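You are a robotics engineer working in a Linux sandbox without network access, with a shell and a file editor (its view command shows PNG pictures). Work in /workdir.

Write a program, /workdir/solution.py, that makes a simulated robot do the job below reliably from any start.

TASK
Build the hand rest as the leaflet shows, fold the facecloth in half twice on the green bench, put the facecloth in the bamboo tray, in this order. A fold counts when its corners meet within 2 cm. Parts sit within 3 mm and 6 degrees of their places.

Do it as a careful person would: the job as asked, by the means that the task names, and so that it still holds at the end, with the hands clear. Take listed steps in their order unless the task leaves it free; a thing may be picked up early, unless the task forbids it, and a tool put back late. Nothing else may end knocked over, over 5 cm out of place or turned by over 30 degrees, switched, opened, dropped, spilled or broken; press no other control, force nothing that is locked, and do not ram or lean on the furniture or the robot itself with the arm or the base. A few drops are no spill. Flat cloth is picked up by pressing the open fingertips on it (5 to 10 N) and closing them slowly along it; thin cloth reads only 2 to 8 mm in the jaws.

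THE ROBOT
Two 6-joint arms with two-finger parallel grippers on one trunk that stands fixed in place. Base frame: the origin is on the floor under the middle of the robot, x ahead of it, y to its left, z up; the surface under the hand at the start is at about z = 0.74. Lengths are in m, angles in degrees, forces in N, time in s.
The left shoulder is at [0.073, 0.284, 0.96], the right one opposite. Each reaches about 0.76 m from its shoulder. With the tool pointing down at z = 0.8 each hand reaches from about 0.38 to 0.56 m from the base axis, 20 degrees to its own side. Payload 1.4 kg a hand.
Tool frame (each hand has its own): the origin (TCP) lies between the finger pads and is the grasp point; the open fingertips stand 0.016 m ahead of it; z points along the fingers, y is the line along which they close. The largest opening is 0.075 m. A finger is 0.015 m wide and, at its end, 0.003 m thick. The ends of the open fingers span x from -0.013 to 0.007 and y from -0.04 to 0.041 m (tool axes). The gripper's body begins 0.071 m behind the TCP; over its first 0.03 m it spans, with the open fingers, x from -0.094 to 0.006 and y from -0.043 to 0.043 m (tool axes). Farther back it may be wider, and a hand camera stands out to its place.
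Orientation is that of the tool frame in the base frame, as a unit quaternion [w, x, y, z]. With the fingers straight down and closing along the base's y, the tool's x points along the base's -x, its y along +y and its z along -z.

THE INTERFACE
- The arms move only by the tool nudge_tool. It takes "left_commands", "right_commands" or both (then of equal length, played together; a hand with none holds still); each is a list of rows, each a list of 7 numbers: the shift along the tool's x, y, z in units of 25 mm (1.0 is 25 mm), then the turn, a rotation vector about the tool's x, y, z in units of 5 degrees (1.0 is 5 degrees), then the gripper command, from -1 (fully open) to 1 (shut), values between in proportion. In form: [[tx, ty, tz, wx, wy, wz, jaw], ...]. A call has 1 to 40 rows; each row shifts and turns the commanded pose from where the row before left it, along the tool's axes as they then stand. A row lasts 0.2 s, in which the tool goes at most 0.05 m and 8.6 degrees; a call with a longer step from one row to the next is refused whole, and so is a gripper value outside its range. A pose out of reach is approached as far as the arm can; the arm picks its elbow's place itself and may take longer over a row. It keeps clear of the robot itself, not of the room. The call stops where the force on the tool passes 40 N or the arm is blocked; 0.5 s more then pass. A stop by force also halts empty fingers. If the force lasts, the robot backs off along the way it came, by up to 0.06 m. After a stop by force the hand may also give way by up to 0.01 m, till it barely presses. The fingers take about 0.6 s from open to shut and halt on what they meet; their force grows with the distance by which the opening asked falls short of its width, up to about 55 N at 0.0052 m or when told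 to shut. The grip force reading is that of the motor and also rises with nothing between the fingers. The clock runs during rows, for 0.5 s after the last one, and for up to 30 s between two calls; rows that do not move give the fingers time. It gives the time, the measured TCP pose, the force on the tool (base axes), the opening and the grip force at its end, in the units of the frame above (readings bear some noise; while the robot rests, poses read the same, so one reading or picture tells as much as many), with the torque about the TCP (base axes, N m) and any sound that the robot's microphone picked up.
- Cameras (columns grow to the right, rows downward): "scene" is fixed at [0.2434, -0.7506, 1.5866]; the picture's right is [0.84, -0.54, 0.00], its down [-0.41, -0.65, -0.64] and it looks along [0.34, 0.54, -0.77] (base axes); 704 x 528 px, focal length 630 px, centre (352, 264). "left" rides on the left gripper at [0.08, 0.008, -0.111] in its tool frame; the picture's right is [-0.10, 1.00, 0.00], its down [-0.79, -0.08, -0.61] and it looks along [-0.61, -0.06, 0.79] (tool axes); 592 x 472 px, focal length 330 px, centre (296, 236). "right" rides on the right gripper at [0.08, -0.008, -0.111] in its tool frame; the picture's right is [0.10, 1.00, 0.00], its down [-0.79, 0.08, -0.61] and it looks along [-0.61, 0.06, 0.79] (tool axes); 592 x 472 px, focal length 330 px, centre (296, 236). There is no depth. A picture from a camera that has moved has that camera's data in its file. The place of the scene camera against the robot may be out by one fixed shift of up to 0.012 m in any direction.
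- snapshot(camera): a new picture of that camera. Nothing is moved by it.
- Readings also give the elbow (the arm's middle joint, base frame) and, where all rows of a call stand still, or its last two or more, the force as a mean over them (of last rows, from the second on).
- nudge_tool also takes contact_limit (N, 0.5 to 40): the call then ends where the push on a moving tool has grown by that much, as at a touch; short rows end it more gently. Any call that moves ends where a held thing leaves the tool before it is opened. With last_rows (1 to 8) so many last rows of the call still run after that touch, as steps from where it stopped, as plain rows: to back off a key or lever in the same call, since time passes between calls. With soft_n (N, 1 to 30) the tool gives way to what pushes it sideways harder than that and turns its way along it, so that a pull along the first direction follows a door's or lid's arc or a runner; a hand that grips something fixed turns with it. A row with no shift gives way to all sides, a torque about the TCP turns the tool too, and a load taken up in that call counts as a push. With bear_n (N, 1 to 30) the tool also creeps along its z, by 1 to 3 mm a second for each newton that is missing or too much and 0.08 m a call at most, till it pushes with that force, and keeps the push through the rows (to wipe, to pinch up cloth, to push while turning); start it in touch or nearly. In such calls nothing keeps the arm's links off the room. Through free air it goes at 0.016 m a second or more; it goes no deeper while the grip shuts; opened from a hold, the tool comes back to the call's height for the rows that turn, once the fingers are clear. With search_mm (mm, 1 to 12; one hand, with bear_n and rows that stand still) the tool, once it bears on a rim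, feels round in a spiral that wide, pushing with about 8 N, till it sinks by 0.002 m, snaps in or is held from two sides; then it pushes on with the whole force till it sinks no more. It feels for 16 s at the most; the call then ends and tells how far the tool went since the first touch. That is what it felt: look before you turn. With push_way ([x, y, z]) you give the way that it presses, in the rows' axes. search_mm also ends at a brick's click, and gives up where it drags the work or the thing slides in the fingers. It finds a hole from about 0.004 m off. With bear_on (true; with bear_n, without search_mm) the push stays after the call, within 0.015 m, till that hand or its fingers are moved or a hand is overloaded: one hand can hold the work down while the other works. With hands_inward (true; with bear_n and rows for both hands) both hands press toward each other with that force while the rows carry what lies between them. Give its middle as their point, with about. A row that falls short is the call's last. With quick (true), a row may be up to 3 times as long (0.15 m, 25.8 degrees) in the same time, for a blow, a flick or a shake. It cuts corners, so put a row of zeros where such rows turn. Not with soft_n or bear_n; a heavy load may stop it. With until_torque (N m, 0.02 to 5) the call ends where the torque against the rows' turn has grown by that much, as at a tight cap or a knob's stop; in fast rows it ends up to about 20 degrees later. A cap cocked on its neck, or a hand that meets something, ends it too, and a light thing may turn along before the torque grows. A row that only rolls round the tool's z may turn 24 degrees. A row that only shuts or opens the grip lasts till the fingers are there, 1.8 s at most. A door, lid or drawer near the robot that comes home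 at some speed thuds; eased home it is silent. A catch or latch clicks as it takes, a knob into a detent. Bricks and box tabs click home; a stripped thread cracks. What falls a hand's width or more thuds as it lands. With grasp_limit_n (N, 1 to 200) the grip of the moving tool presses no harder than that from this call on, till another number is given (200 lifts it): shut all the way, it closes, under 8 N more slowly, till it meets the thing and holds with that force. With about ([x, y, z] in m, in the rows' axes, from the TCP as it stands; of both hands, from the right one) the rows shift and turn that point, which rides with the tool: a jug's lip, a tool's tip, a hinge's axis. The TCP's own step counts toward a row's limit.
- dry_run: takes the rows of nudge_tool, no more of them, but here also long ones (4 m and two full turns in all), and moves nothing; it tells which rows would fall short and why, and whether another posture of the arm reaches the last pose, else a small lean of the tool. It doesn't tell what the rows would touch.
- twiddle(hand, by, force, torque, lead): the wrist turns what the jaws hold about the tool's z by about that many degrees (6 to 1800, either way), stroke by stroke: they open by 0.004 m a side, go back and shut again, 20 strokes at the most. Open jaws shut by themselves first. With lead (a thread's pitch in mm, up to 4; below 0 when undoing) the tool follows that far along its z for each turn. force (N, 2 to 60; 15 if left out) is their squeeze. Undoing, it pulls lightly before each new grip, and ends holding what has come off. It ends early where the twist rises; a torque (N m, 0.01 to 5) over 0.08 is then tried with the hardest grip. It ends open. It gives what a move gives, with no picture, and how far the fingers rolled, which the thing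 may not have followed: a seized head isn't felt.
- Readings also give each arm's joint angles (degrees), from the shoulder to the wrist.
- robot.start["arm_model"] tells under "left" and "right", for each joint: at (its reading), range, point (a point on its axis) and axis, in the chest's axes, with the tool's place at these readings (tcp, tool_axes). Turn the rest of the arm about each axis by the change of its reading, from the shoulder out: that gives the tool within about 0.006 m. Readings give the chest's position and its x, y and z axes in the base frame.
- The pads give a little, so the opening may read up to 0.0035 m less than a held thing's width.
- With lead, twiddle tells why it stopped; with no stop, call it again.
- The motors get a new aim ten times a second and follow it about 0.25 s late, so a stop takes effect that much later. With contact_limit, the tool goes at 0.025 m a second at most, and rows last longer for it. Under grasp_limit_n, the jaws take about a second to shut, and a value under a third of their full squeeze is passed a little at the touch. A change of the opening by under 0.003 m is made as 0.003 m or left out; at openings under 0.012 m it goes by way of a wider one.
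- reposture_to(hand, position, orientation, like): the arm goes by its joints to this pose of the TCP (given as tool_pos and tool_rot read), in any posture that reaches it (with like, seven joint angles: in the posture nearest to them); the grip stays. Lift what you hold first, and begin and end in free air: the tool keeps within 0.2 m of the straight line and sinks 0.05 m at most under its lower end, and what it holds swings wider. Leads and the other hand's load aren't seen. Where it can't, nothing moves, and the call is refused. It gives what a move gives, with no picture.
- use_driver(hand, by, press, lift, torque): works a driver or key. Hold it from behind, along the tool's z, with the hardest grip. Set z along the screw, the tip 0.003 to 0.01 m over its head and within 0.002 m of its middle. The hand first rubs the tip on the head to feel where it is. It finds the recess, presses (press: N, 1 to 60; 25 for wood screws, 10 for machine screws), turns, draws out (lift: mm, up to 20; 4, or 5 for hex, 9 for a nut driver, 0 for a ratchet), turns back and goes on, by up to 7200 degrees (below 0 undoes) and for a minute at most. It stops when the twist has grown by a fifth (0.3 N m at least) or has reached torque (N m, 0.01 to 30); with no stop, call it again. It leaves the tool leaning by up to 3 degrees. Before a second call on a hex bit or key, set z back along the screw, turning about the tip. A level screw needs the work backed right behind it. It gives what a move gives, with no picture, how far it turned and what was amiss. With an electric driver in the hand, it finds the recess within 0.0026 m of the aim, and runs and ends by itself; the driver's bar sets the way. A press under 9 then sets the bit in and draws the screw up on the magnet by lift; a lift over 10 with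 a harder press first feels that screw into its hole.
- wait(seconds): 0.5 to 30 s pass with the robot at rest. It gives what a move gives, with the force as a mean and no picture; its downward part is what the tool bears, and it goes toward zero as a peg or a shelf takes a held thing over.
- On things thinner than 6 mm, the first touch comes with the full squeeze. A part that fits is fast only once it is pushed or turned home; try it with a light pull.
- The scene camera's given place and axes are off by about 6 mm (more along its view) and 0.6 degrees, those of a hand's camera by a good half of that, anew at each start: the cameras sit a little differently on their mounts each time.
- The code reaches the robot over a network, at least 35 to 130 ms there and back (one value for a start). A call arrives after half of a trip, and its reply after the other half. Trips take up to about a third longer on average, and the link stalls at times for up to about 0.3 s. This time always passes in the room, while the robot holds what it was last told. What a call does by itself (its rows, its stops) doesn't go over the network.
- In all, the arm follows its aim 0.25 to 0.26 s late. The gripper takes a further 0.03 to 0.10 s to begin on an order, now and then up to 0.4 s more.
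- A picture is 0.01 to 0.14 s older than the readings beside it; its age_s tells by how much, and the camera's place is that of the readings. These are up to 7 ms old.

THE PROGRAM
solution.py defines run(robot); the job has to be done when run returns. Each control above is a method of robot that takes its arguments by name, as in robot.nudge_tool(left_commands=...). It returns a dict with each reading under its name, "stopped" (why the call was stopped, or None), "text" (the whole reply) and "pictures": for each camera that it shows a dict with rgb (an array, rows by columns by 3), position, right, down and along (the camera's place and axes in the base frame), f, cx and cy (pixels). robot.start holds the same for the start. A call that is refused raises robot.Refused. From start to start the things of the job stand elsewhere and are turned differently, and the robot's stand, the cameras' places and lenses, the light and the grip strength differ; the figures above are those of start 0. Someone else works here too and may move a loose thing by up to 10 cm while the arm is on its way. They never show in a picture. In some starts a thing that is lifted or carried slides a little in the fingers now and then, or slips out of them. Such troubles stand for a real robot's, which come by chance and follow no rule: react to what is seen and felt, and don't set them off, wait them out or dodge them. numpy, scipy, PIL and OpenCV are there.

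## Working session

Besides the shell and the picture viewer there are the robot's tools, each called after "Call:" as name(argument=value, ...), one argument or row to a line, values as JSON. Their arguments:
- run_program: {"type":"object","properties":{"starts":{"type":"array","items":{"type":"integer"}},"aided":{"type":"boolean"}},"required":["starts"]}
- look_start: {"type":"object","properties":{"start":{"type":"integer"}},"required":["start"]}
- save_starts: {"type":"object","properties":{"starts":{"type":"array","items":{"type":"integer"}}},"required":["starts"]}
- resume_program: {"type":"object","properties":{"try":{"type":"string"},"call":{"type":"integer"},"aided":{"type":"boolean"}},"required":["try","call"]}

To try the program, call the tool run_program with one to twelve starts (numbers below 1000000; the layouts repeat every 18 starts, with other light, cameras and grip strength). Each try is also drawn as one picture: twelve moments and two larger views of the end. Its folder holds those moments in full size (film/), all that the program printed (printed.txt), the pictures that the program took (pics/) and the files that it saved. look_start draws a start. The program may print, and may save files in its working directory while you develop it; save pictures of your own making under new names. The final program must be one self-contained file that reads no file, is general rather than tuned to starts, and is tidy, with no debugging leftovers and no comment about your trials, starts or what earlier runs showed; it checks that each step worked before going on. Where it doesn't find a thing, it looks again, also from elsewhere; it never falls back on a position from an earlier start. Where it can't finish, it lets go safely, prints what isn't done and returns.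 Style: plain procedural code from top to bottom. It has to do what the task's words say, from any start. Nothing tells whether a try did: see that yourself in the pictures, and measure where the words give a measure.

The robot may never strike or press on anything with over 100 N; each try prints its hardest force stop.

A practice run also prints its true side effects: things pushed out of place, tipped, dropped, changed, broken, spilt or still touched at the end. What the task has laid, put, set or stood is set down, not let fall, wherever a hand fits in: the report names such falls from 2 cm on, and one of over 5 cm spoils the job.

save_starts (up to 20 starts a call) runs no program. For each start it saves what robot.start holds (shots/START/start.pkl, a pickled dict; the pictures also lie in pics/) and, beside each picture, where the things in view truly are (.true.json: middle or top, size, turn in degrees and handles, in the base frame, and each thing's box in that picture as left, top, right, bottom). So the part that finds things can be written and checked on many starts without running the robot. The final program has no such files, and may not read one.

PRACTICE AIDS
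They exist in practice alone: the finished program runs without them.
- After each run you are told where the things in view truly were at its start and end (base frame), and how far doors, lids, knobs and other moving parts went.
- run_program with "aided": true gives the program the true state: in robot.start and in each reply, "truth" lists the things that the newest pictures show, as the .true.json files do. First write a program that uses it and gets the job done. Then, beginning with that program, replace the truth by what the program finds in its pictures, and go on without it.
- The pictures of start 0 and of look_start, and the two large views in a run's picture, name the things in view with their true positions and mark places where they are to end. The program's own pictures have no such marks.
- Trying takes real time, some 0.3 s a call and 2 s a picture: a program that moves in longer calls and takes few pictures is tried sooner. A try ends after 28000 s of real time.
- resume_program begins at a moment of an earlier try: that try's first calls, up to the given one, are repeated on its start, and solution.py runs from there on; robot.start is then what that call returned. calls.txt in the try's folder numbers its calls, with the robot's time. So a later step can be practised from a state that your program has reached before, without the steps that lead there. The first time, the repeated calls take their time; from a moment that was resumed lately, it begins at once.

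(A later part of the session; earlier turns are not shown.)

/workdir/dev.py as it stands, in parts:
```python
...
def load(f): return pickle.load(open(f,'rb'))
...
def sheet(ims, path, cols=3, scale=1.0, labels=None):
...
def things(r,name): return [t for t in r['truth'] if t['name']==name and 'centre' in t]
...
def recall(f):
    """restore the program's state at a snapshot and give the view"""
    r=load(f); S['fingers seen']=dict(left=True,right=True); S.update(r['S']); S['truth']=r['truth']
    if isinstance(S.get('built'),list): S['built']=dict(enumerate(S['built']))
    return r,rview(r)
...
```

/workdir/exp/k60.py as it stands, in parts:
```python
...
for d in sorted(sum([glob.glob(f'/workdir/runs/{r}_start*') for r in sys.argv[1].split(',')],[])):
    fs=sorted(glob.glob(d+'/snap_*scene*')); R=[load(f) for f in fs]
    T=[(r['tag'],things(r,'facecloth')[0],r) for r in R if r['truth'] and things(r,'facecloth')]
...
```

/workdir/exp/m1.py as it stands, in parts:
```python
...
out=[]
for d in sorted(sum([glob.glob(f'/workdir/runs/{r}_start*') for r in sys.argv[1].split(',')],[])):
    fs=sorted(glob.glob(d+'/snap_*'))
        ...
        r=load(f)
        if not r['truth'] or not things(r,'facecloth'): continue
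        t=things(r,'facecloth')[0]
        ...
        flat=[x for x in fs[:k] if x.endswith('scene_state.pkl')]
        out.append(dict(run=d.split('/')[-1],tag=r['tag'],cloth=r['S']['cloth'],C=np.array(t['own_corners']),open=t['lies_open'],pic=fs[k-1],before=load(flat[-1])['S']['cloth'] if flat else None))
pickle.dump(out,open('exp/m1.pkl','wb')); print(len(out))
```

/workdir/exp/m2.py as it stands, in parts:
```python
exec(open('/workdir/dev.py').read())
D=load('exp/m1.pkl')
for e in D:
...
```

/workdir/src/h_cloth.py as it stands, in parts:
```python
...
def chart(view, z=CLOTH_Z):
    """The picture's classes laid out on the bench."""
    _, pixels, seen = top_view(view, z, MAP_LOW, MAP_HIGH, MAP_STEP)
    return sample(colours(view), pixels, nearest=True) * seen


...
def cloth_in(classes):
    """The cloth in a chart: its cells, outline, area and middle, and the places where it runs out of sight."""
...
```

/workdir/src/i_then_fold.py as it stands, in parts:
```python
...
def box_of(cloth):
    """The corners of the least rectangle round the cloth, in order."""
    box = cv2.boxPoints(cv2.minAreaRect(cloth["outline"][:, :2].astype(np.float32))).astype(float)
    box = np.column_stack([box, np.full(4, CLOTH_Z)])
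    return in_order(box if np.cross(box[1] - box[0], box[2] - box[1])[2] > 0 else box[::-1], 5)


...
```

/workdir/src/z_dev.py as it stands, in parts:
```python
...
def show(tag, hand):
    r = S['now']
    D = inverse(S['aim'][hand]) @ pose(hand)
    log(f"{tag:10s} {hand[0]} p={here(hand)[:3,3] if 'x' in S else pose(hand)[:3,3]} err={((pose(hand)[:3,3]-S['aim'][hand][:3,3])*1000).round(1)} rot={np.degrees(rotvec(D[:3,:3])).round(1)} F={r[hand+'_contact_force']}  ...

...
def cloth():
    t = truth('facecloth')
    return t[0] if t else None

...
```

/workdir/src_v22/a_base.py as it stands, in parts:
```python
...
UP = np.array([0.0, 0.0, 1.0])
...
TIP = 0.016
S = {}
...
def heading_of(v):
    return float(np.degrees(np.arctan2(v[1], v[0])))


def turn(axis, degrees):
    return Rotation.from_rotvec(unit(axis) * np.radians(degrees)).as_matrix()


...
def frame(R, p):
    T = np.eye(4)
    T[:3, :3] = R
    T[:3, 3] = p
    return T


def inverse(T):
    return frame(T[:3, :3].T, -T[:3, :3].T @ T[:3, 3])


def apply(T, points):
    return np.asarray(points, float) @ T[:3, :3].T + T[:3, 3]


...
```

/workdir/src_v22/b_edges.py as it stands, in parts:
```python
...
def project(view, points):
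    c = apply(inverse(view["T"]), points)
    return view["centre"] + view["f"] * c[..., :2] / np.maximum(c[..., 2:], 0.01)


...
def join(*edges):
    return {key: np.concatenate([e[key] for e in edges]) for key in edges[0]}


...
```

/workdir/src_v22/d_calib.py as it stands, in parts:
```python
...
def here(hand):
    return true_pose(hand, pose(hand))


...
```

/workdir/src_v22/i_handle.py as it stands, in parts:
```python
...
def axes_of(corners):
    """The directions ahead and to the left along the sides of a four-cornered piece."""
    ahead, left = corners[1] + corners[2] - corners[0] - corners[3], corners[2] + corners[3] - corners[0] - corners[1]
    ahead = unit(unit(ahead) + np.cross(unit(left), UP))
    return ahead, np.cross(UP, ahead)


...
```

```bash
cd /workdir; cat exp/f10.py; python3 exp/f10.py 035,036,037 | cut -c1-220
```

```text
# fold 1 per hand: opening, top-low at over and at the end, movement of the low corner from laid to over to the end
import re,sys,ast,glob,numpy as np
for run in sys.argv[1].split(','):
  for d in sorted(glob.glob(f'/workdir/runs/{run}_start*')):
    txt=open(d+'/log.txt').read(); k=txt.find('] strip')
    if k<0: continue
    t=txt[k:]; g=lambda tag:np.array(ast.literal_eval(re.search(r'TRUTH '+tag+r' open \S+ top \S+ (\[\[.*?\]\])',t).group(1)),float)
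    try: H,L,O,E=g('hang'),g('laid'),g('over'),g('folded')
    except AttributeError: continue
    near=np.argsort(H[:,0]); n=sorted(near[:2],key=lambda i:H[i,2]); fa=sorted(near[2:],key=lambda i:H[i,2]); o=[*n,*fa]
    L,O,E=L[o],O[o],E[o]; a=E[2]-E[0]; a[2]=0; a/=np.linalg.norm(a); R=np.array([a,np.cross([0,0,1],a),[0,0,1]]); L,O,E=L@R.T,O@R.T,E@R.T
    m=ast.literal_eval(re.search(r'miss (.*)',t).group(1)); f=lambda v:'(%3d,%3d,%3d)'%tuple(v); f2=lambda v:'(%3d,%3d)'%tuple(v[:2])
    par=re.search(r'GROUP (\S+)',txt)
    print(d[-11:].replace('_start','/')[-6:].ljust(6),par.group(1) if par else '','| '.join('%s %.1f over%s end%s low%s%s miss%s'%(h,1000*mm[1],f(O[j]-O[i]),f(E[j]-E[i]),f2(O[i]-L[i]),f2(E[i]-O[i]),f(np.array(mm[0]))) for h,i,j,mm in (('R',0,1,m[1]),('L',2,3,m[0]))))
035/36  R 3.3 over(  8, 17,  8) end(  6,  6, 15) low( -3, -4)( -4, -7) miss( -3, -1,  1)| L 2.9 over( -2, 22, 17) end(  0, -2,  7) low( -1, -8)( -2, -1) miss(  1,  1, -2)
035/37  R 1.5 over( 14, 28, 18) end(  3, 15, 15) low(  3,-42)(  1, -2) miss( -6,  0, -3)| L 2.5 over( -6, 18, 23) end( -3, -5, 11) low(  5, -5)(  4, -1) miss(  6,  0,  4)
035/39  R 2.4 over( 11, -1, 29) end(  1,-12,  4) low(  0,  0)(  1, -1) miss( -4,  0, -1)| L 5.1 over( -2, 16,  4) end( -4,-23,  5) low(  2, -7)(  4, -3) miss(  2,  0,  1)
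035/40  R 2.2 over( -1, 17,  8) end(  7, 10,  6) low(  0, -6)( -5, -9) miss( -2, -3, -2)| L 2.4 over(  0, 21, 18) end(  0,  0,  7) low(  1, -7)( -2, -1) miss(  1,  1,  0)
035/41  R 2.5 over(  8, 27, 11) end(  6, 19,  3) low(  0,-18)( -2,-13) miss( -4, -2, -5)| L 3.4 over(-12, 26, 28) end( -1,  0, 11) low(  2, -8)( -4,  0) miss(  0,  1,  0)
035/48  R 3.6 over(  5, 30,  9) end(  8,-15,  7) low( 10,-21)(-16,-13) miss(-15, -6, -3)| L 2.4 over(  0,  5, 21) end(  1,-21,  8) low(  2, -4)( -8, -1) miss( 12,  1,  7)
035/50  R 3.4 over(  6, 23,  7) end(  7,  3, 17) low( -5,-13)(  9, -6) miss( -1,  0,  0)| L 2.4 over( -4, 23, 20) end( -1,  0, 17) low( -4, -3)( 17,  0) miss(-15,  7,-18)
035/51  R 2.4 over(  6, 22, 23) end( -1, 17, 22) low(  0,-23)( -4,-19) miss( -2, -2, -4)| L 2.4 over( -7, 25, 29) end(-12, -1,  9) low(  3,  1)(  0,  1) miss(  1,  0,  0)
035/52  R 3.2 over(  1, 10, 14) end( -2,  6,  5) low( -2, -3)( -6, -5) miss( -4, -2,  1)| L 3.2 over( -8, 21, 16) end( -9,  0,  5) low(  0, -6)( -3, -2) miss(  1,  0,  0)
036/54 B R 3.3 over( 25, 35, 11) end( 13,  7, 22) low(  0,  0)(-13,-10) miss( -5, -2, -1)| L 2.1 over( 20, 44, 11) end( 10, 50,  3) low( -1, -7)(-11, -7) miss(  5,  0,  2)
036/56 A R 2.3 over( 15,  0, 20) end( 13,-11,  3) low(  0,  0)(  0,  0) miss( -5, -1,  1)| L 2.3 over( 12, 22, 16) end( 10,  1,  7) low(  0, -6)(  1, -4) miss(  4,  0,  1)
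036/57 A R 3.1 over( 11, -2, 20) end( 12,-13,  3) low(  2,  2)(  0,  0) miss(  0,  2,  3)| L 2.4 over( 12, 24, 14) end( 12,  3,  8) low(  1,-10)(  1, -3) miss(  3,  2,  2)
036/58 B R 2.3 over( 14,  7, 21) end( 12, -2,  6) low(  0,  0)(  0,  0) miss( -2, -1,  0)| L 2.3 over(  9, 26, 22) end( 12,  2,  6) low(  3, -6)( -1, -3) miss(  1,  0,  1)
036/59 A R 2.5 over( 14, 20, 14) end( 17,-26, 11) low(  6,-13)( -4,  0) miss( -5, -1, -1)| L 2.4 over( 16, 18, 20) end(  6, -3,  7) low(  0,  0)( -2, -4) miss( 13,  0,  8)
036/60 A R 2.6 over( 23,  9, 11) end( 16, -4, 13) low( -3, -3)(  0,  0) miss( -4,  0,  0)| L 2.3 over( -1, 22, 16) end(  8,  3,  5) low(  1, -3)(  0, -3) miss(  4,  1,  3)
036/62 A R 2.7 over( 22,  7, 16) end( 18,-16, 16) low( -1,  0)( -1,  1) miss( -7,  0, -2)| L 2.5 over( 11, 43, 16) end( 15, 19, -4) low(  0,  0)( -1,  0) miss(  6,  0,  2)
036/66 A R 3.2 over(  1, 10, 23) end(  8, 39, 18) low( 33,  0)(  0,  0) miss(-13, -3, -3)| L 4.1 over( -2, 26, 38) end(  2, 26, 37) low( 42,-57)( -5,-11) miss( 14,  3,  1)
036/68 A R 2.5 over( 18, -3, 14) end( 20,-17,  4) low(  1,  3)(  3, -2) miss( -3, -1,  2)| L 2.6 over( -1, 26, 17) end( 13,  7, 14) low(  2,-11)(  4,  2) miss(  5,  4,  0)
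036/70 A R 3.4 over(  7,  5, 17) end(  9, -4, 14) low(  7,  1)(  0,  0) miss( -6, -4,  0)| L 2.3 over(  9, 28, 26) end( 10,  2,  6) low(  8,-10)( -3,  0) miss( 14, -2, 13)
037/72 B R 2.2 over( 18,  0, 11) end( 19, -6,  1) low(  0,  2)(  0,  0) miss( -3, -2,  1)| L 2.2 over(  7, 28, 18) end( 15,  5,  4) low(  2, -6)( -1, -1) miss(  4,  0,  3)
037/74 A R 1.9 over( 11,  3, 15) end( 12, -2,  5) low(  8,  4)(  0,  0) miss(-13, -3, -1)| L 4.6 over(  7, 10, 19) end(  2,-38,  3) low( 11,-19)(  0,  0) miss( 14,  2,  7)
037/75 B R 2.2 over( 20, -5, 19) end( 17, -7,  5) low( -1,  4)(  0,  0) miss( -2, -1,  2)| L 2.4 over( 15, 29, 18) end( 17,  6,  5) low(  3,-12)(  0, -3) miss(  5,  1,  2)
037/77 A R 2.4 over( 20,  3, 31) end( 20, -9,  3) low(  4,  0)(  0,  0) miss(-12, -3, -2)| L 2.4 over(  6, 29, 33) end( 12,  4,  6) low(  6, -7)(  0,  0) miss( 21,  0, 14)
037/78 B R 3.2 over( 25, 13, 19) end( 11,-16, 12) low(  0,  0)( -2,  4) miss( -5, -3, -4)| L 2.4 over( 18, 25, 20) end(  9,  1,  7) low(  0,  0)(  0, -2) miss(  4,  0,  1)
037/79 A R 3.8 over( 25, 12, 19) end( 30,-21, 14) low(  0,  0)(  1,  0) miss( -4,  0,  0)| L 3.2 over( 20, 50, 15) end( 23, 27,  0) low(  0,  2)(  0,  0) miss(  2,  0,  1)
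037/80 A R 2.6 over( 20, 14, 16) end( 14,-17, 14) low(  0,  0)( -4,  6) miss( -8,  0, -1)| L 2.3 over( 11, 24, 17) end(  8, -1,  7) low(  0, -5)( -2, -1) miss(  7,  0,  2)
037/81 A R 2.4 over( 16,  0, 18) end( 11,-12,  5) low(  0,  2)(  0,  0) miss( -3, -1,  2)| L 2.6 over(  4, 21, 14) end(  9,  2, 11) low( -1, -4)( -1,  0) miss(  4,  0,  3)
037/82 A R 2.4 over( 19,  1, 24) end( 20, -9,  5) low( -1,  2)(  2,  0) miss( -5,  0,  0)| L 2.4 over( 15, 35, 23) end( 18,  9,  4) low(  0, -5)(  0,  0) miss(  8,  1,  2)
037/84 B R 2.4 over( 22,  8, 30) end( 17,-13,  1) low(  0,  1)( -1,  3) miss( -7, -3, -5)| L 2.4 over( 19, 31, 19) end( 18,  3,  4) low( -1,-12)(  0, -3) miss(  2,  1,  2)
037/85 A R 3.2 over(  7,  1, 16) end(  7, -3,  5) low(  0,  0)(  0,  0) miss( -1, -1,  1)| L 2.9 over(  4, 19, 16) end(  4,  1,  6) low(  1, -3)(  1, -3) miss(  3,  0,  3)
037/86 B R 2.9 over( 13,  4, 18) end( 15,-17, 10) low( 12, 11)(  0,  1) miss( -2,  0,  2)| L 3.5 over( -2, 48, 21) end(  7,-28,  8) low( 10,-29)(  0,  0) miss(  2,  0,  1)
```

```bash
cd /workdir; cat > exp/m3.py <<'EOF'
exec(open('/workdir/dev.py').read())
D=load('exp/m1.pkl'); rows=[]
for a,e in zip(D,D[1:]):
    if e['tag']!='folded' or a['run']!=e['run'] or not 0.44<a['open']<0.6 or e['open']>0.4 or e['run'][:3]<sys.argv[1]: continue
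    C=a['C']*1000; o=np.argsort(-C[:,0]); o=np.r_[o[:2][np.argsort(C[o[:2],2])],o[2:][np.argsort(C[o[2:],2])]]
    if (o[0]-o[2])%2==0: o[[0,1]]=o[[1,0]]
    c=e['cloth']; B=box_of(c); ahead,left=axes_of(B); F=frame(turn(UP,heading_of(ahead)),B[0])
    E=apply(inverse(F),e['C'][o])*1000
    P=apply(inverse(F),c['outline'])*1000; L=P[:,0].max()
    def width(a,b):
        w=[np.ptp(P[np.abs(P[:,0]-x)<2,1]) for x in np.arange(a,b,4) if (np.abs(P[:,0]-x)<2).sum()>1]; return np.median(w)
    def length(a,b):
        w=[np.ptp(P[np.abs(P[:,1]-x)<2,0]) for x in np.arange(a,b,4) if (np.abs(P[:,1]-x)<2).sum()>1]; return np.median(w)
    W=P[:,1].max(); Q=e['C']*1000
    sd=max(np.linalg.norm((Q-np.roll(Q,1,0))[:,:2],axis=1)); al=np.linalg.norm(Q[:,None,:2]-Q[:,:2],axis=2).max()
    rows.append((sd,e['run'].replace('_start',' ').ljust(7)+'sides %3d all %3d'%(sd,al)+' x%4d%4d%4d%4d'%tuple(E[[0,1,3,2],0]-E[0,0])+' y%4d%4d%4d%4d'%tuple(E[[0,1,3,2],1]-E[0,1])+'| box %.0f %.0f Lr %.0f Ll %.0f Wf %.0f Wn %.0f ar %.0f'%(L,W,length(15,45),length(W-45,W-15),width(L-60,L-20),width(20,60),c['area']*1e4)))
for r in sorted(rows): print(r[1])
EOF
python3 exp/m3.py 034
```

```text
037 77 sides  16 all  20 x   0  11  14  -1 y   0   3  14  15| box 170 157 Lr 167 Ll 153 Wf 153 Wn 154 ar 246
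037 84 sides  17 all  17 x   0  16  14   4 y   0   4  -3   1| box 165 160 Lr 159 Ll 153 Wf 156 Wn 156 ar 251
037 75 sides  18 all  21 x   0  17  20  16 y   0   6  -2   3| box 160 163 Lr 159 Ll 153 Wf 156 Wn 158 ar 247
034 3  sides  19 all  21 x   0   1   4 -12 y   0   1  -5 -14| box 305 151 Lr 302 Ll 302 Wf 149 Wn 148 ar 455
036 60 sides  20 all  24 x   0   8   6 -12 y   0   3 -14  -7| box 166 169 Lr 163 Ll 151 Wf 165 Wn 158 ar 259
037 85 sides  21 all  21 x   0   4   6 -14 y   0   2  -2  -1| box 165 158 Lr 160 Ll 157 Wf 155 Wn 155 ar 251
037 72 sides  21 all  31 x   0  14  30  20 y   0   7  -5  -7| box 170 170 Lr 165 Ll 163 Wf 165 Wn 163 ar 269
037 81 sides  23 all  23 x   0   6   6 -10 y   0   2 -16   0| box 163 169 Lr 160 Ll 152 Wf 166 Wn 159 ar 256
037 80 sides  26 all  34 x   0   7  34  12 y   0   0   0   8| box 170 158 Lr 168 Ll 151 Wf 153 Wn 155 ar 251
034 0  sides  26 all  26 x   0  -2  -4 -25 y   0  -1   8  -6| box 307 153 Lr 302 Ll 303 Wf 149 Wn 148 ar 455
034 19 sides  28 all  28 x   0   2  21  -4 y   0   0   6  -4| box 311 151 Lr 308 Ll 301 Wf 148 Wn 148 ar 455
037 86 sides  30 all  44 x   0  11  11  -4 y   0 -27 -42 -29| box 169 173 Lr 164 Ll 151 Wf 168 Wn 159 ar 258
034 8  sides  30 all  30 x   0   5   9 -11 y   0   2   7 -14| box 308 148 Lr 308 Ll 300 Wf 145 Wn 145 ar 447
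035 40 sides  32 all  32 x   0  31  18  19 y   0  -5  10  -6| box 171 165 Lr 168 Ll 157 Wf 161 Wn 161 ar 261
037 82 sides  34 all  45 x   0  11  45  26 y   0   9   3   6| box 176 161 Lr 173 Ll 163 Wf 153 Wn 158 ar 262
036 68 sides  35 all  46 x   0  12  46  33 y   0   4   6  12| box 174 156 Lr 172 Ll 170 Wf 147 Wn 153 ar 257
035 41 sides  35 all  35 x   0  19  18  21 y   0  30  19  -2| box 165 178 Lr 154 Ll 150 Wf 173 Wn 173 ar 272
036 57 sides  36 all  45 x   0   9  45  28 y   0   1   0  20| box 174 158 Lr 171 Ll 161 Wf 152 Wn 156 ar 261
037 79 sides  36 all  36 x   0  22  32  27 y   0  29   0  19| box 170 156 Lr 156 Ll 164 Wf 151 Wn 151 ar 241
034 22 sides  38 all  38 x   0   0 -21 -30 y   0  -3 -20 -23| box 304 152 Lr 295 Ll 300 Wf 148 Wn 140 ar 449
034 12 sides  41 all  48 x   0  -7 -32  -4 y   0  -3 -36 -19| box 309 153 Lr 304 Ll 301 Wf 147 Wn 151 ar 455
036 59 sides  43 all  50 x   0   6 -17 -41 y   0  -2 -14  15| box 139 180 Lr 130 Ll 122 Wf 151 Wn 154 ar 207
036 70 sides  45 all  53 x   0   7 -34 -44 y   0   4  -1  -4| box 147 168 Lr 146 Ll 139 Wf 160 Wn 157 ar 230
035 36 sides  46 all  46 x   0  36  28  41 y   0 -28  15  12| box 182 167 Lr 164 Ll 148 Wf 155 Wn 139 ar 262
036 62 sides  48 all  65 x   0  13  62  33 y   0  18  18  13| box 175 160 Lr 172 Ll 159 Wf 146 Wn 156 ar 253
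037 78 sides  48 all  48 x   0   6  38  -8 y   0   2  -7   5| box 173 160 Lr 171 Ll 164 Wf 154 Wn 156 ar 260
035 48 sides  49 all  60 x   0  30 -13 -29 y   0 -14 -37 -28| box 140 185 Lr 112 Ll 121 Wf 173 Wn 171 ar 217
037 74 sides  49 all  57 x   0   1   3 -42 y   0 -37  12   0| box 172 181 Lr 162 Ll 155 Wf 172 Wn 159 ar 273
034 23 sides  62 all  63 x   0   2 -39 -59 y   0 -25 -12 -18| box 308 158 Lr 298 Ll 301 Wf 152 Wn 149 ar 460
035 39 sides  67 all  67 x   0  50   2  17 y   0 -37   8  15| box 173 185 Lr 134 Ll 146 Wf 163 Wn 152 ar 268
034 33 sides  76 all  76 x   0   0 -40 -59 y   0  -2 -49 -48| box 303 154 Lr 297 Ll 300 Wf 147 Wn 147 ar 446
035 37 sides  77 all  77 x   0  39  65  77 y   0   5  13   0| box 196 170 Lr 187 Ll 171 Wf 166 Wn 152 ar 292
035 50 sides  80 all  80 x   0  59  -8   5 y   0 -18  25   9| box 177 161 Lr 168 Ll 147 Wf 150 Wn 148 ar 245
036 54 sides  83 all 103 x   0  14  95  82 y   0 -18 -38  -4| box 200 170 Lr 185 Ll 196 Wf 158 Wn 165 ar 314
036 66 sides 104 all 130 x   0  13  51  30 y   0  22 120  81| box 176 203 Lr 116 Ll 119 Wf 180 Wn 157 ar 256
036 56 sides 117 all 128 x   0  11 128 107 y   0   0   9  15| box 211 154 Lr 210 Ll 200 Wf 145 Wn 150 ar 309
036 58 sides 123 all 134 x   0  10 132 112 y   0   3  22  20| box 215 159 Lr 211 Ll 201 Wf 146 Wn 151 ar 315
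```

```bash
cd /workdir; ls exp | tr '\n' ' '; echo; sed -n 40,80p dev.py; grep -l "class Mock\|class Fake" exp/* | head; python3 - <<'EOF'
exec(open('/workdir/dev.py').read())
ims=[];labels=[]
for s in (72,74,75,77,78,79,80,81):
    fs=sorted(glob.glob(f'/workdir/runs/037_start{s}/snap_*'))
    i=[k for k,f in enumerate(fs) if 'scene_state' in f][0]
    r,v=recall(fs[i-1]); cl=cloth_in(chart(v)); c=project(v,cl['middle'][None])[0]
    x,y=np.clip(c-[150,150],0,[592-300,472-300]).astype(int)
    ims.append(v['rgb'][y:y+300,x:x+300]); labels.append('%d n=%d'%(s,len([f for f in fs if 'scene_state' in f])))
sheet(ims,'/workdir/pics/a.png',4,1,labels)
EOF
```

```text
agg15.py ba.py c1.py c2.py calib.py calib2.py col.py common.py dims.py dims2.py e1.py e10.py e11.py e12.py e13.py e14.py e15.py e16.py e17.py e18.py e19.py e2.py e20.py e21.py e22.py e23.py e3.py e4.py e5.py e6.py e7.py e8.py e9.py f1.py f10.py f2.py f3.py f4.py f5.py f6.py f7.py f8.py f9.py finger.py k30.py k31.py k32.py k33.py k34.py k35.py k36.py k37.py k38.py k39.py k40.py k41.py k42.py k43.py k44.py k45.py k46.py k47.py k48.py k49.py k50.py k51.py k52.py k53.py k54.py k55.py k56.py k57.py k58.py k59.py k60.py k61.py k62.py l1.sh l2.sh lay.py layout0.pkl layout1.pkl layout10.pkl layout11.pkl layout12.pkl layout13.pkl layout14.pkl layout15.pkl layout16.pkl layout17.pkl layout2.pkl layout3.pkl layout4.pkl layout5.pkl layout6.pkl layout7.pkl layout8.pkl layout9.pkl lens.py m1.pkl m1.py m2.py m3.py none.py p1.py p2.py queue.txt r1.py states.pkl t1.py t10.py t11.py t12.py t13.py t14.py t15.py t16.py t17.py t18.py t19.py t2.py t3.py t4.py t5.py t6.py t7.py t8.py t9.py trayfits.pkl undefined.py v1.py v10.py v11.py v12.py v13.py v14.py v15.py v16.py v17.py v2.py v3.py v4.py v5.py v6.py v7.py v8.py v9.py 
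            while True: out.append(pickle.load(f))
        except EOFError: return out
def recall(f):
    """restore the program's state at a snapshot and give the view"""
    r=load(f); S['fingers seen']=dict(left=True,right=True); S.update(r['S']); S['truth']=r['truth']
    if isinstance(S.get('built'),list): S['built']=dict(enumerate(S['built']))
    return r,rview(r)
def log(*a): pass
def mm(x): return (np.array(x)*[1000,1000,1000,57.3,57.3,57.3][:len(x)]).round(1)
def in_tray(k): return []
def off_truth(*a): return ''
def show(*a): pass
S.update(loose=[],glimpsed=[],mistaken=[],built={},bamboo={})
```

View /workdir/pics/a.png

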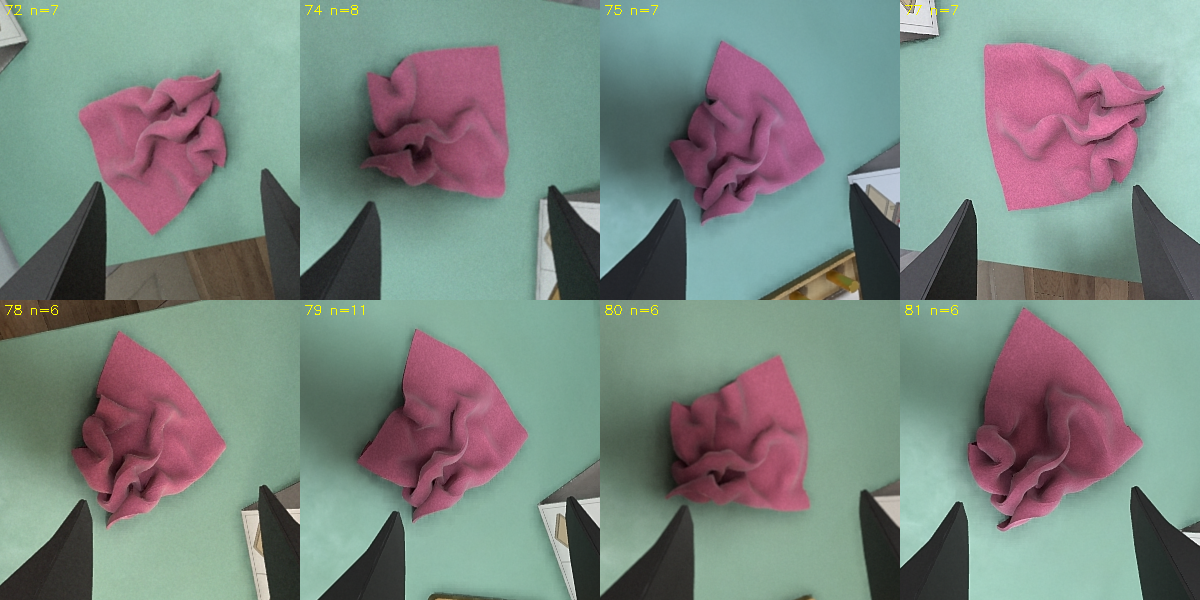

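```bash
cd /workdir; cat > exp/m4.py <<'EOF'
exec(open('/workdir/dev.py').read())
D=load('exp/m1.pkl'); ims=[]; labels=[]
for e in D:
    if e['tag']!='folded' or not 0.44<e['open']<0.6 or e['run'][:3]<'036': continue
    C=e['C']*1000; o=np.argsort(-C[:,0]); o=np.r_[o[:2][np.argsort(C[o[:2],2])],o[2:][np.argsort(C[o[2:],2])]]
    if (o[0]-o[2])%2==0: o[[0,1]]=o[[1,0]]
    u=(C[o[0]]-C[o[2]])[:2]; u/=np.linalg.norm(u); R=np.array([u,[-u[1],u[0]]])
    Fv=R@(C[o[1]]-C[o[0]])[:2]; Nv=R@(C[o[3]]-C[o[2]])[:2]
    r,v=recall(e['pic']); c=e['cloth']; B=box_of(c); ahead,left=axes_of(B); F=frame(turn(UP,heading_of(ahead)),B[0])
    xs,ys=np.meshgrid(np.arange(0.34,-0.02,-0.001),np.arange(0.06,-0.02,-0.001),indexing='ij')
    px=project(v,apply(F,np.stack([xs,ys,0*xs+0.003],-1).reshape(-1,3))).reshape(*xs.shape,-1)[...,:2].astype(np.float32)
    im=cv2.remap(v['rgb'],px[...,0],px[...,1],cv2.INTER_CUBIC)
    im=cv2.resize(im,None,fx=1.25,fy=1.25)
    cv2.putText(im,'%d,%d'%tuple(Fv),(2,120),0,0.45,(255,255,0)); cv2.putText(im,'%d,%d'%tuple(Nv),(2,340),0,0.45,(255,255,0))
    ims.append(im); labels.append(e['run'][-2:])
sheet(ims,'/workdir/pics/a.png',12,1,labels)
EOF
rm -f pics/a.png; python3 exp/m4.py
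```

```text
(no output)
```

View /workdir/pics/a.png

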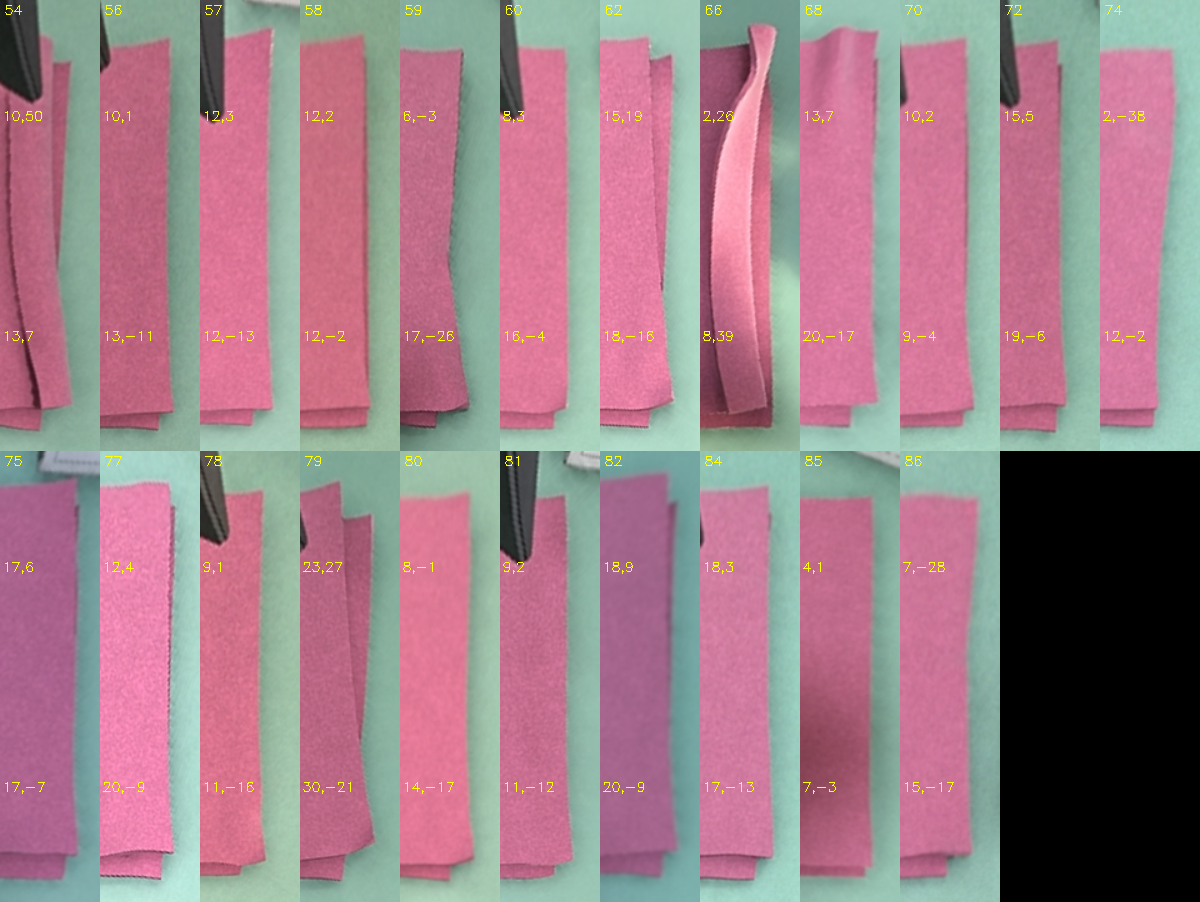

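```bash
cd /workdir; for s in 72 75 77 78 80 81 82 84 85; do echo -n "$s: "; grep "crease z" runs/037_start$s/log.txt | sed 's/.*crease //; s/ 0\.00.*//' | tr '\n' '|'; echo; done; cat > exp/m5.py <<'EOF'
exec(open('/workdir/dev.py').read())
D=load('exp/m1.pkl'); rows=[]
def measure(cloth):
    corners = box_of(cloth); ahead, left = axes_of(corners)
    x, y, _ = apply(inverse(frame(turn(UP, heading_of(ahead)), corners[0])), cloth["outline"]).T
    def span(along, across, first):
        return np.mean([np.ptp(along[np.abs(across - at) < 0.002]) for at in first + np.arange(0, 0.031, 0.0025)])
    notch=[np.linalg.norm(cloth["outline"] - c, axis=1).min() for c in corners[:2]]
    return 1000*np.array([x.max(), y.max(), span(x,y,0.018), span(y,x,x.max()-0.055), span(y,x,0.025), *notch])
for e in D:
    if e['tag']!='folded' or e['run'][:3]<'035' or (e['run'][:3]=='035' and e['run'][-2:] in('51','52','50')): continue
    Q=e['C']*1000; s=np.sort(np.linalg.norm((Q-np.roll(Q,1,0))[:,:2],axis=1))
    try: m=measure(e['cloth'])
    except ValueError: continue
    k=s[1] if e['open']>0.44 else s[3]
    if k<50: rows.append((e['open']>0.44,k,e['run'].replace('_start',' ').ljust(7)+'%3d %3d'%((s[0],s[1]) if e['open']>0.44 else (s[2],s[3]))+' box %.0f %.0f Lr %.1f Wf %.1f Wn %.1f notch %.0f %.0f'%tuple(m)))
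for r in sorted(rows): print(r[2])
EOF
python3 exp/m5.py
```

```text
72: z 71 far 105/5 rear 96/-1 D 195 side 27/3|z 67 far 43/5 rear 127/2 D 159 side 28/3|z 64 far 35/5 rear 130/0 D 153 side 31/2|
75: z 68 far 89/0 rear 95/-2 D 177 None|z 66 far 54/1 rear 114/-5 D 157 side 47/-2|
77: z 69 far 102/-1 rear 76/3 D 175 None|z 66 far 70/0 rear 92/2 D 155 None|
78: z 76 far 83/-2 rear 110/-3 D 186 side 25/-5|z 62 far 37/-5 rear 138/-5 D 160 side 26/-5|z 63 far 27/-2 rear 152/-8 D 161 side 26/-5|z 67 far 11/-5 rear 157/-10 D 150 side 26/-5|
80: z 67 far 112/2 rear 80/2 D 189 side 31/1|z 65 far 59/2 rear 111/2 D 161 side 34/0|z 64 far 46/2 rear 119/0 D 154 side 34/0|
81: z 71 far 92/0 rear 80/6 D 170 side 15/8|z 66 far 72/1 rear 90/5 D 159 side 15/8|z 65 far 64/1 rear 95/4 D 154 side 15/9|z 37 far 47/3 rear 114/6 D 149 side 21/8|
82: z 74 far 99/3 rear 85/2 D 180 None|z 65 far 62/4 rear 104/0 D 160 side 40/0|z 60 far 56/3 rear 118/0 D 163 side 34/0|z 67 far 37/4 rear 122/-3 D 149 side 33/0|
84: z 71 far 106/2 rear 81/2 D 183 side 36/2|z 66 far 62/3 rear 103/2 D 157 side 34/2|z 35 far 39/4 rear 128/1 D 148 side 34/2|
85: z 71 far 94/2 rear 81/1 D 170 side 41/-3|z 65 far 69/2 rear 89/-1 D 152 side 30/2|z 36 far 51/3 rear 109/-3 D 144 side 38/2|
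037 77  15  16 box 170 157 Lr 165.0 Wf 152.9 Wn 154.1 notch 9 6
037 84  11  17 box 165 160 Lr 159.7 Wf 156.3 Wn 155.7 notch 8 4
037 75  16  18 box 160 163 Lr 158.1 Wf 156.7 Wn 158.2 notch 6 9
036 60  18  20 box 166 169 Lr 163.1 Wf 164.3 Wn 157.7 notch 15 3
037 85  15  21 box 165 158 Lr 160.4 Wf 155.2 Wn 155.6 notch 9 6
037 72  20  21 box 170 170 Lr 164.6 Wf 161.0 Wn 163.1 notch 11 9
037 81  18  23 box 163 169 Lr 160.5 Wf 166.4 Wn 159.2 notch 10 5
037 80  23  26 box 170 158 Lr 167.0 Wf 152.8 Wn 154.9 notch 8 7
037 86  29  30 box 169 173 Lr 163.0 Wf 167.9 Wn 159.1 notch 16 14
035 40  20  32 box 171 165 Lr 168.5 Wf 161.3 Wn 160.1 notch 17 13
037 82  27  34 box 176 161 Lr 173.1 Wf 150.1 Wn 158.6 notch 10 14
036 68  33  35 box 174 156 Lr 171.9 Wf 146.5 Wn 153.0 notch 6 15
035 41  22  35 box 165 178 Lr 157.0 Wf 172.4 Wn 171.4 notch 16 11
036 57  35  36 box 174 158 Lr 172.3 Wf 151.8 Wn 155.9 notch 7 10
037 79  33  36 box 170 156 Lr 156.2 Wf 147.3 Wn 150.7 notch 4 19
036 59  37  43 box 139 180 Lr 122.2 Wf 157.7 Wn 154.7 notch 29 8
036 70  43  45 box 147 168 Lr 145.8 Wf 161.0 Wn 155.8 notch 15 4
035 36  44  46 box 182 167 Lr 168.3 Wf 154.1 Wn 132.0 notch 31 4
036 62  36  48 box 175 160 Lr 167.9 Wf 145.6 Wn 154.3 notch 6 26
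037 78  33  48 box 173 160 Lr 168.5 Wf 151.3 Wn 156.6 notch 10 7
035 48  40  49 box 140 185 Lr 114.3 Wf 170.0 Wn 168.6 notch 36 12
037 74  47  49 box 172 181 Lr 163.2 Wf 171.0 Wn 159.5 notch 22 9
037 85   4   8 box 305 153 Lr 301.7 Wf 148.4 Wn 148.8 notch 8 3
035 36   3   9 box 305 154 Lr 299.9 Wf 150.5 Wn 148.2 notch 5 1
036 70  10  10 box 310 153 Lr 305.6 Wf 147.2 Wn 150.9 notch 9 6
035 40   1  13 box 311 154 Lr 306.0 Wf 149.1 Wn 148.0 notch 7 3
036 58  12  13 box 316 151 Lr 311.2 Wf 147.8 Wn 148.2 notch 7 4
035 37   6  16 box 304 155 Lr 298.2 Wf 150.8 Wn 146.7 notch 3 5
037 81   9  17 box 310 154 Lr 306.3 Wf 149.7 Wn 146.5 notch 16 4
036 60   8  17 box 309 152 Lr 305.4 Wf 145.7 Wn 148.0 notch 13 5
036 56  10  17 box 311 153 Lr 306.5 Wf 147.3 Wn 148.1 notch 13 2
036 57  12  18 box 319 155 Lr 311.6 Wf 149.2 Wn 147.5 notch 13 3
037 75  18  18 box 320 150 Lr 315.1 Wf 145.7 Wn 146.9 notch 12 2
037 78   9  20 box 312 153 Lr 307.3 Wf 149.2 Wn 144.1 notch 12 4
037 72  16  20 box 318 151 Lr 312.9 Wf 147.0 Wn 149.5 notch 9 4
035 41   2  21 box 309 152 Lr 302.6 Wf 148.2 Wn 147.6 notch 2 7
037 84  18  21 box 314 151 Lr 311.6 Wf 146.6 Wn 146.5 notch 15 4
035 48  17  21 box 312 158 Lr 298.0 Wf 153.2 Wn 142.7 notch 13 10
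037 77  13  22 box 319 152 Lr 316.1 Wf 148.2 Wn 148.1 notch 13 4
037 82  20  22 box 323 153 Lr 317.1 Wf 145.9 Wn 148.6 notch 12 9
037 80   8  23 box 312 154 Lr 306.6 Wf 150.4 Wn 146.5 notch 14 3
035 39  12  24 box 309 158 Lr 299.7 Wf 154.5 Wn 146.7 notch 8 8
036 62  24  25 box 313 156 Lr 307.2 Wf 148.8 Wn 145.1 notch 17 18
036 68  15  27 box 320 155 Lr 313.3 Wf 138.1 Wn 149.9 notch 20 5
037 86  23  29 box 312 158 Lr 304.4 Wf 153.4 Wn 149.0 notch 23 7
036 59   7  32 box 313 161 Lr 296.7 Wf 151.8 Wn 150.6 notch 17 13
037 79  36  37 box 321 155 Lr 309.1 Wf 150.7 Wn 148.2 notch 25 25
037 74  13  38 box 303 164 Lr 301.2 Wf 162.7 Wn 145.9 notch 16 5
036 66  27  40 box 323 133 Lr 307.3 Wf 126.5 Wn 129.0 notch 5 2
```

```bash
cd /workdir; cat > exp/m6.py <<'EOF'
exec(open('/workdir/dev.py').read())
import re
for d in sorted(sum([glob.glob(f'/workdir/runs/{r}_start*') for r in sys.argv[1].split(',')],[])):
    fs=sorted(glob.glob(d+'/snap_*scene*')); tags=[f.split('scene_')[1][:-4] for f in fs]
    if 'over' not in tags: continue
    k=tags.index('over'); j=max(i for i in range(k) if tags[i]=='pinched'); e=k+tags[k:].index('folded')
    R=[load(f) for f in (fs[j],fs[j+1],fs[k],fs[e])]
    H=np.array(things(R[1],'facecloth')[0]['own_corners'])*1000; near=np.argsort(H[:,0]); o=[*sorted(near[:2],key=lambda i:H[i,2]),*sorted(near[2:],key=lambda i:H[i,2])]
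    E=np.array(things(R[3],'facecloth')[0]['own_corners'])[o]*1000; M=turn(UP,heading_of(E[2]-E[0])); out=[]
    for h,i in (('left',3),('right',1)):
        s=h[0]+' '+' '.join('%.1f'%(1000*r['now'][h+'_opening']) for r in R[:3])
        for r in R[:2]:
            S.update(r['S']); S['now']=r['now']; T=here(h); c=np.array(things(r,'facecloth')[0]['own_corners'])[o[i]]
            s+=' (%3d%4d%4d)'%tuple(1000*(apply(inverse(T),c)-[0,0,TIP]))
        out.append(s+' end%4d%4d%4d'%tuple((E[i]-E[i-1])@M))
    print(d[-11:].replace('_start','/')[-6:].ljust(6),' | '.join(out))
EOF
python3 exp/m6.py 035,036,037
```

```text
035/36 l 3.1 2.9 2.9 (-22   3  -9) (-16   3 -13) end   0  -2   7 | r 3.3 3.3 3.3 ( 13   0   0) ( 17   6   3) end   6   6  15
035/37 l 6.2 2.5 2.5 (-19   6  -5) ( -9  -2 -18) end  -3  -5  11 | r 2.2 1.5 1.5 ( 16   6 -14) ( 19   0 -17) end   3  15  15
035/39 l 5.1 5.1 5.1 (-17  -5  -6) (-22   0  -2) end  -4 -23   5 | r 2.4 2.4 2.4 (  9  -6 -21) (  5  -1 -23) end   1 -12   4
035/40 l 2.4 2.4 2.4 (-21  11 -11) (-17   6 -20) end   0   0   7 | r 2.4 2.4 2.2 ( 24   6  -6) ( 30   3  -3) end   7  10   6
035/41 l 3.4 3.4 3.4 (-10  17 -17) ( -6   5 -22) end  -1   0  11 | r 2.5 2.5 2.5 ( 21   6  -6) ( 29   4  -4) end   6  19   3
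035/48 l 2.4 2.4 2.4 (-18  14  -7) (-11  -2 -13) end   1 -21   7 | r 3.6 3.6 3.6 ( 19   8   0) ( 23   2   2) end   8 -15   6
035/50 l 2.4 2.4 2.4 (-22 -13  -9) (-26   0  -8) end  -1   0  17 | r 3.4 3.4 3.4 ( 19  -6   0) ( 13   3   2) end   7   3  17
035/51 l 2.4 2.4 2.4 (-14 -15 -17) (-23  -4 -16) end -12  -1   8 | r 2.7 2.4 2.4 ( 17 -11 -13) (  7  -2 -17) end  -1  17  21
035/52 l 3.2 3.0 3.2 ( -7   9  -4) ( -5   0 -11) end  -9   0   5 | r 3.2 3.0 3.2 ( 19   5 -11) ( 26   2  -9) end  -2   6   5
036/54 l 2.1 2.1 2.1 (-31   6  -4) (-27   5  -1) end  10  50   3 | r 3.6 3.3 3.3 (  4 -10   4) ( 12   5  27) end  13   7  22
036/56 l 2.3 2.3 2.3 (-23   5  -6) (-17  -2 -12) end  10   1   7 | r 2.3 2.3 2.3 ( 22   2 -10) ( 24   1  -9) end  13 -11   3
036/57 l 2.4 2.4 2.4 (-22  -1  -7) (-26   0  -8) end  12   3   8 | r 3.4 3.1 3.1 ( 13  -5  -7) (  7   0 -10) end  12 -13   3
036/58 l 5.0 2.3 2.3 (-19  18  -6) (-17   7 -22) end  12   2   6 | r 5.9 2.3 2.3 ( 16   2  -9) ( 25   5  -7) end  12  -2   6
036/59 l 2.4 2.4 2.4 (-24  18  -8) (-13   4 -16) end   6  -3   7 | r 2.7 2.5 2.5 ( 15  10   0) ( 26   3   2) end  17 -26  11
036/60 l 2.6 2.3 2.3 ( -8 -19  -4) (-17 -13  -2) end   8   3   4 | r 2.9 2.6 2.6 ( 24   4   3) ( 14  -3   3) end  16  -4  12
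036/62 l 2.5 2.5 2.5 (-18   5  -7) (-15   0 -13) end  15  19  -3 | r 2.7 2.7 2.7 ( 18   3   1) ( 20   3   0) end  18 -16  15
036/66 l 4.1 3.9 4.1 (-11  13  -5) ( -5  -5  -7) end   2  26  37 | r 3.6 3.4 3.2 ( 18   7 -13) ( 25   0 -11) end   8  39  18
036/68 l 2.6 2.6 2.6 (-17 -13   0) (-21   1   1) end  13   7  14 | r 2.5 2.5 2.5 ( 17  -8 -15) (  9   1 -16) end  20 -17   4
036/70 l 5.7 2.3 2.3 (-19  11  -4) (-12   0 -14) end  10   2   6 | r 3.4 3.4 3.4 ( 22   7   0) ( 26   4   3) end   9  -4  14
037/72 l 2.2 2.2 2.2 (-11   1  -7) (-13  -3 -13) end  15   5   4 | r 2.6 2.2 2.2 ( 25 -12  -8) ( 16  -7 -10) end  19  -6   1
037/74 l 4.6 4.3 4.6 (-19   6  -3) (-16  -2  -6) end   2 -38   3 | r 2.5 1.9 1.9 ( 25   3 -16) ( 34  -5  -2) end  12  -2   5
037/75 l 2.4 2.4 2.4 (-21   0  -9) (-22  -2  -9) end  17   6   5 | r 2.4 2.2 2.2 ( 23   2 -15) ( 28  -3 -12) end  17  -7   5
037/77 l 2.4 2.4 2.4 (-17  23  -9) ( -6   3 -20) end  12   4   5 | r 2.4 2.4 2.4 ( 18   5 -20) ( 26   0 -19) end  20  -9   2
037/78 l 2.5 2.4 2.4 (-17 -13  -4) (-22 -13  -1) end   9   1   7 | r 3.5 3.2 3.2 ( 25  -1  -3) ( 16  -3  -2) end  11 -16  12
037/79 l 3.2 3.2 3.2 (-16  -4  -6) (-17 -13  -1) end  23  27   0 | r 4.1 3.8 3.8 ( 21   0  -2) ( 15  -4  -5) end  30 -21  14
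037/80 l 5.0 2.3 2.3 (-15   5  -5) (-14  -5  -9) end   8  -1   7 | r 2.6 2.6 2.6 ( 24   1  -1) ( 20  -1   0) end  14 -17  14
037/81 l 2.6 2.6 2.6 (-13 -11  -3) (-14  -3   0) end   9   2  11 | r 2.4 2.4 2.4 ( 24  -7 -14) ( 15  -4 -17) end  11 -12   5
037/82 l 5.9 2.4 2.4 (-18  10  -5) (-18   0 -13) end  18   9   4 | r 7.3 2.4 2.4 ( 19  -2 -13) ( 21   0 -12) end  20  -9   5
037/84 l 2.4 2.4 2.4 (-19  13  -6) ( -8  -5 -12) end  18   3   4 | r 2.4 2.4 2.4 ( 25  13 -16) ( 35   0 -12) end  17 -13   1
037/85 l 2.9 2.9 2.9 (-13   0  -5) (-14   0 -14) end   4   1   5 | r 3.2 3.2 3.2 ( 24 -19 -10) ( 20  -9 -12) end   7  -3   4
037/86 l 3.7 3.5 3.5 (-12  -9  -1) (-17   0   0) end   7 -28   8 | r 2.9 2.9 2.9 ( 18  -9  -5) ( 12   0  -5) end  15 -17  10
```

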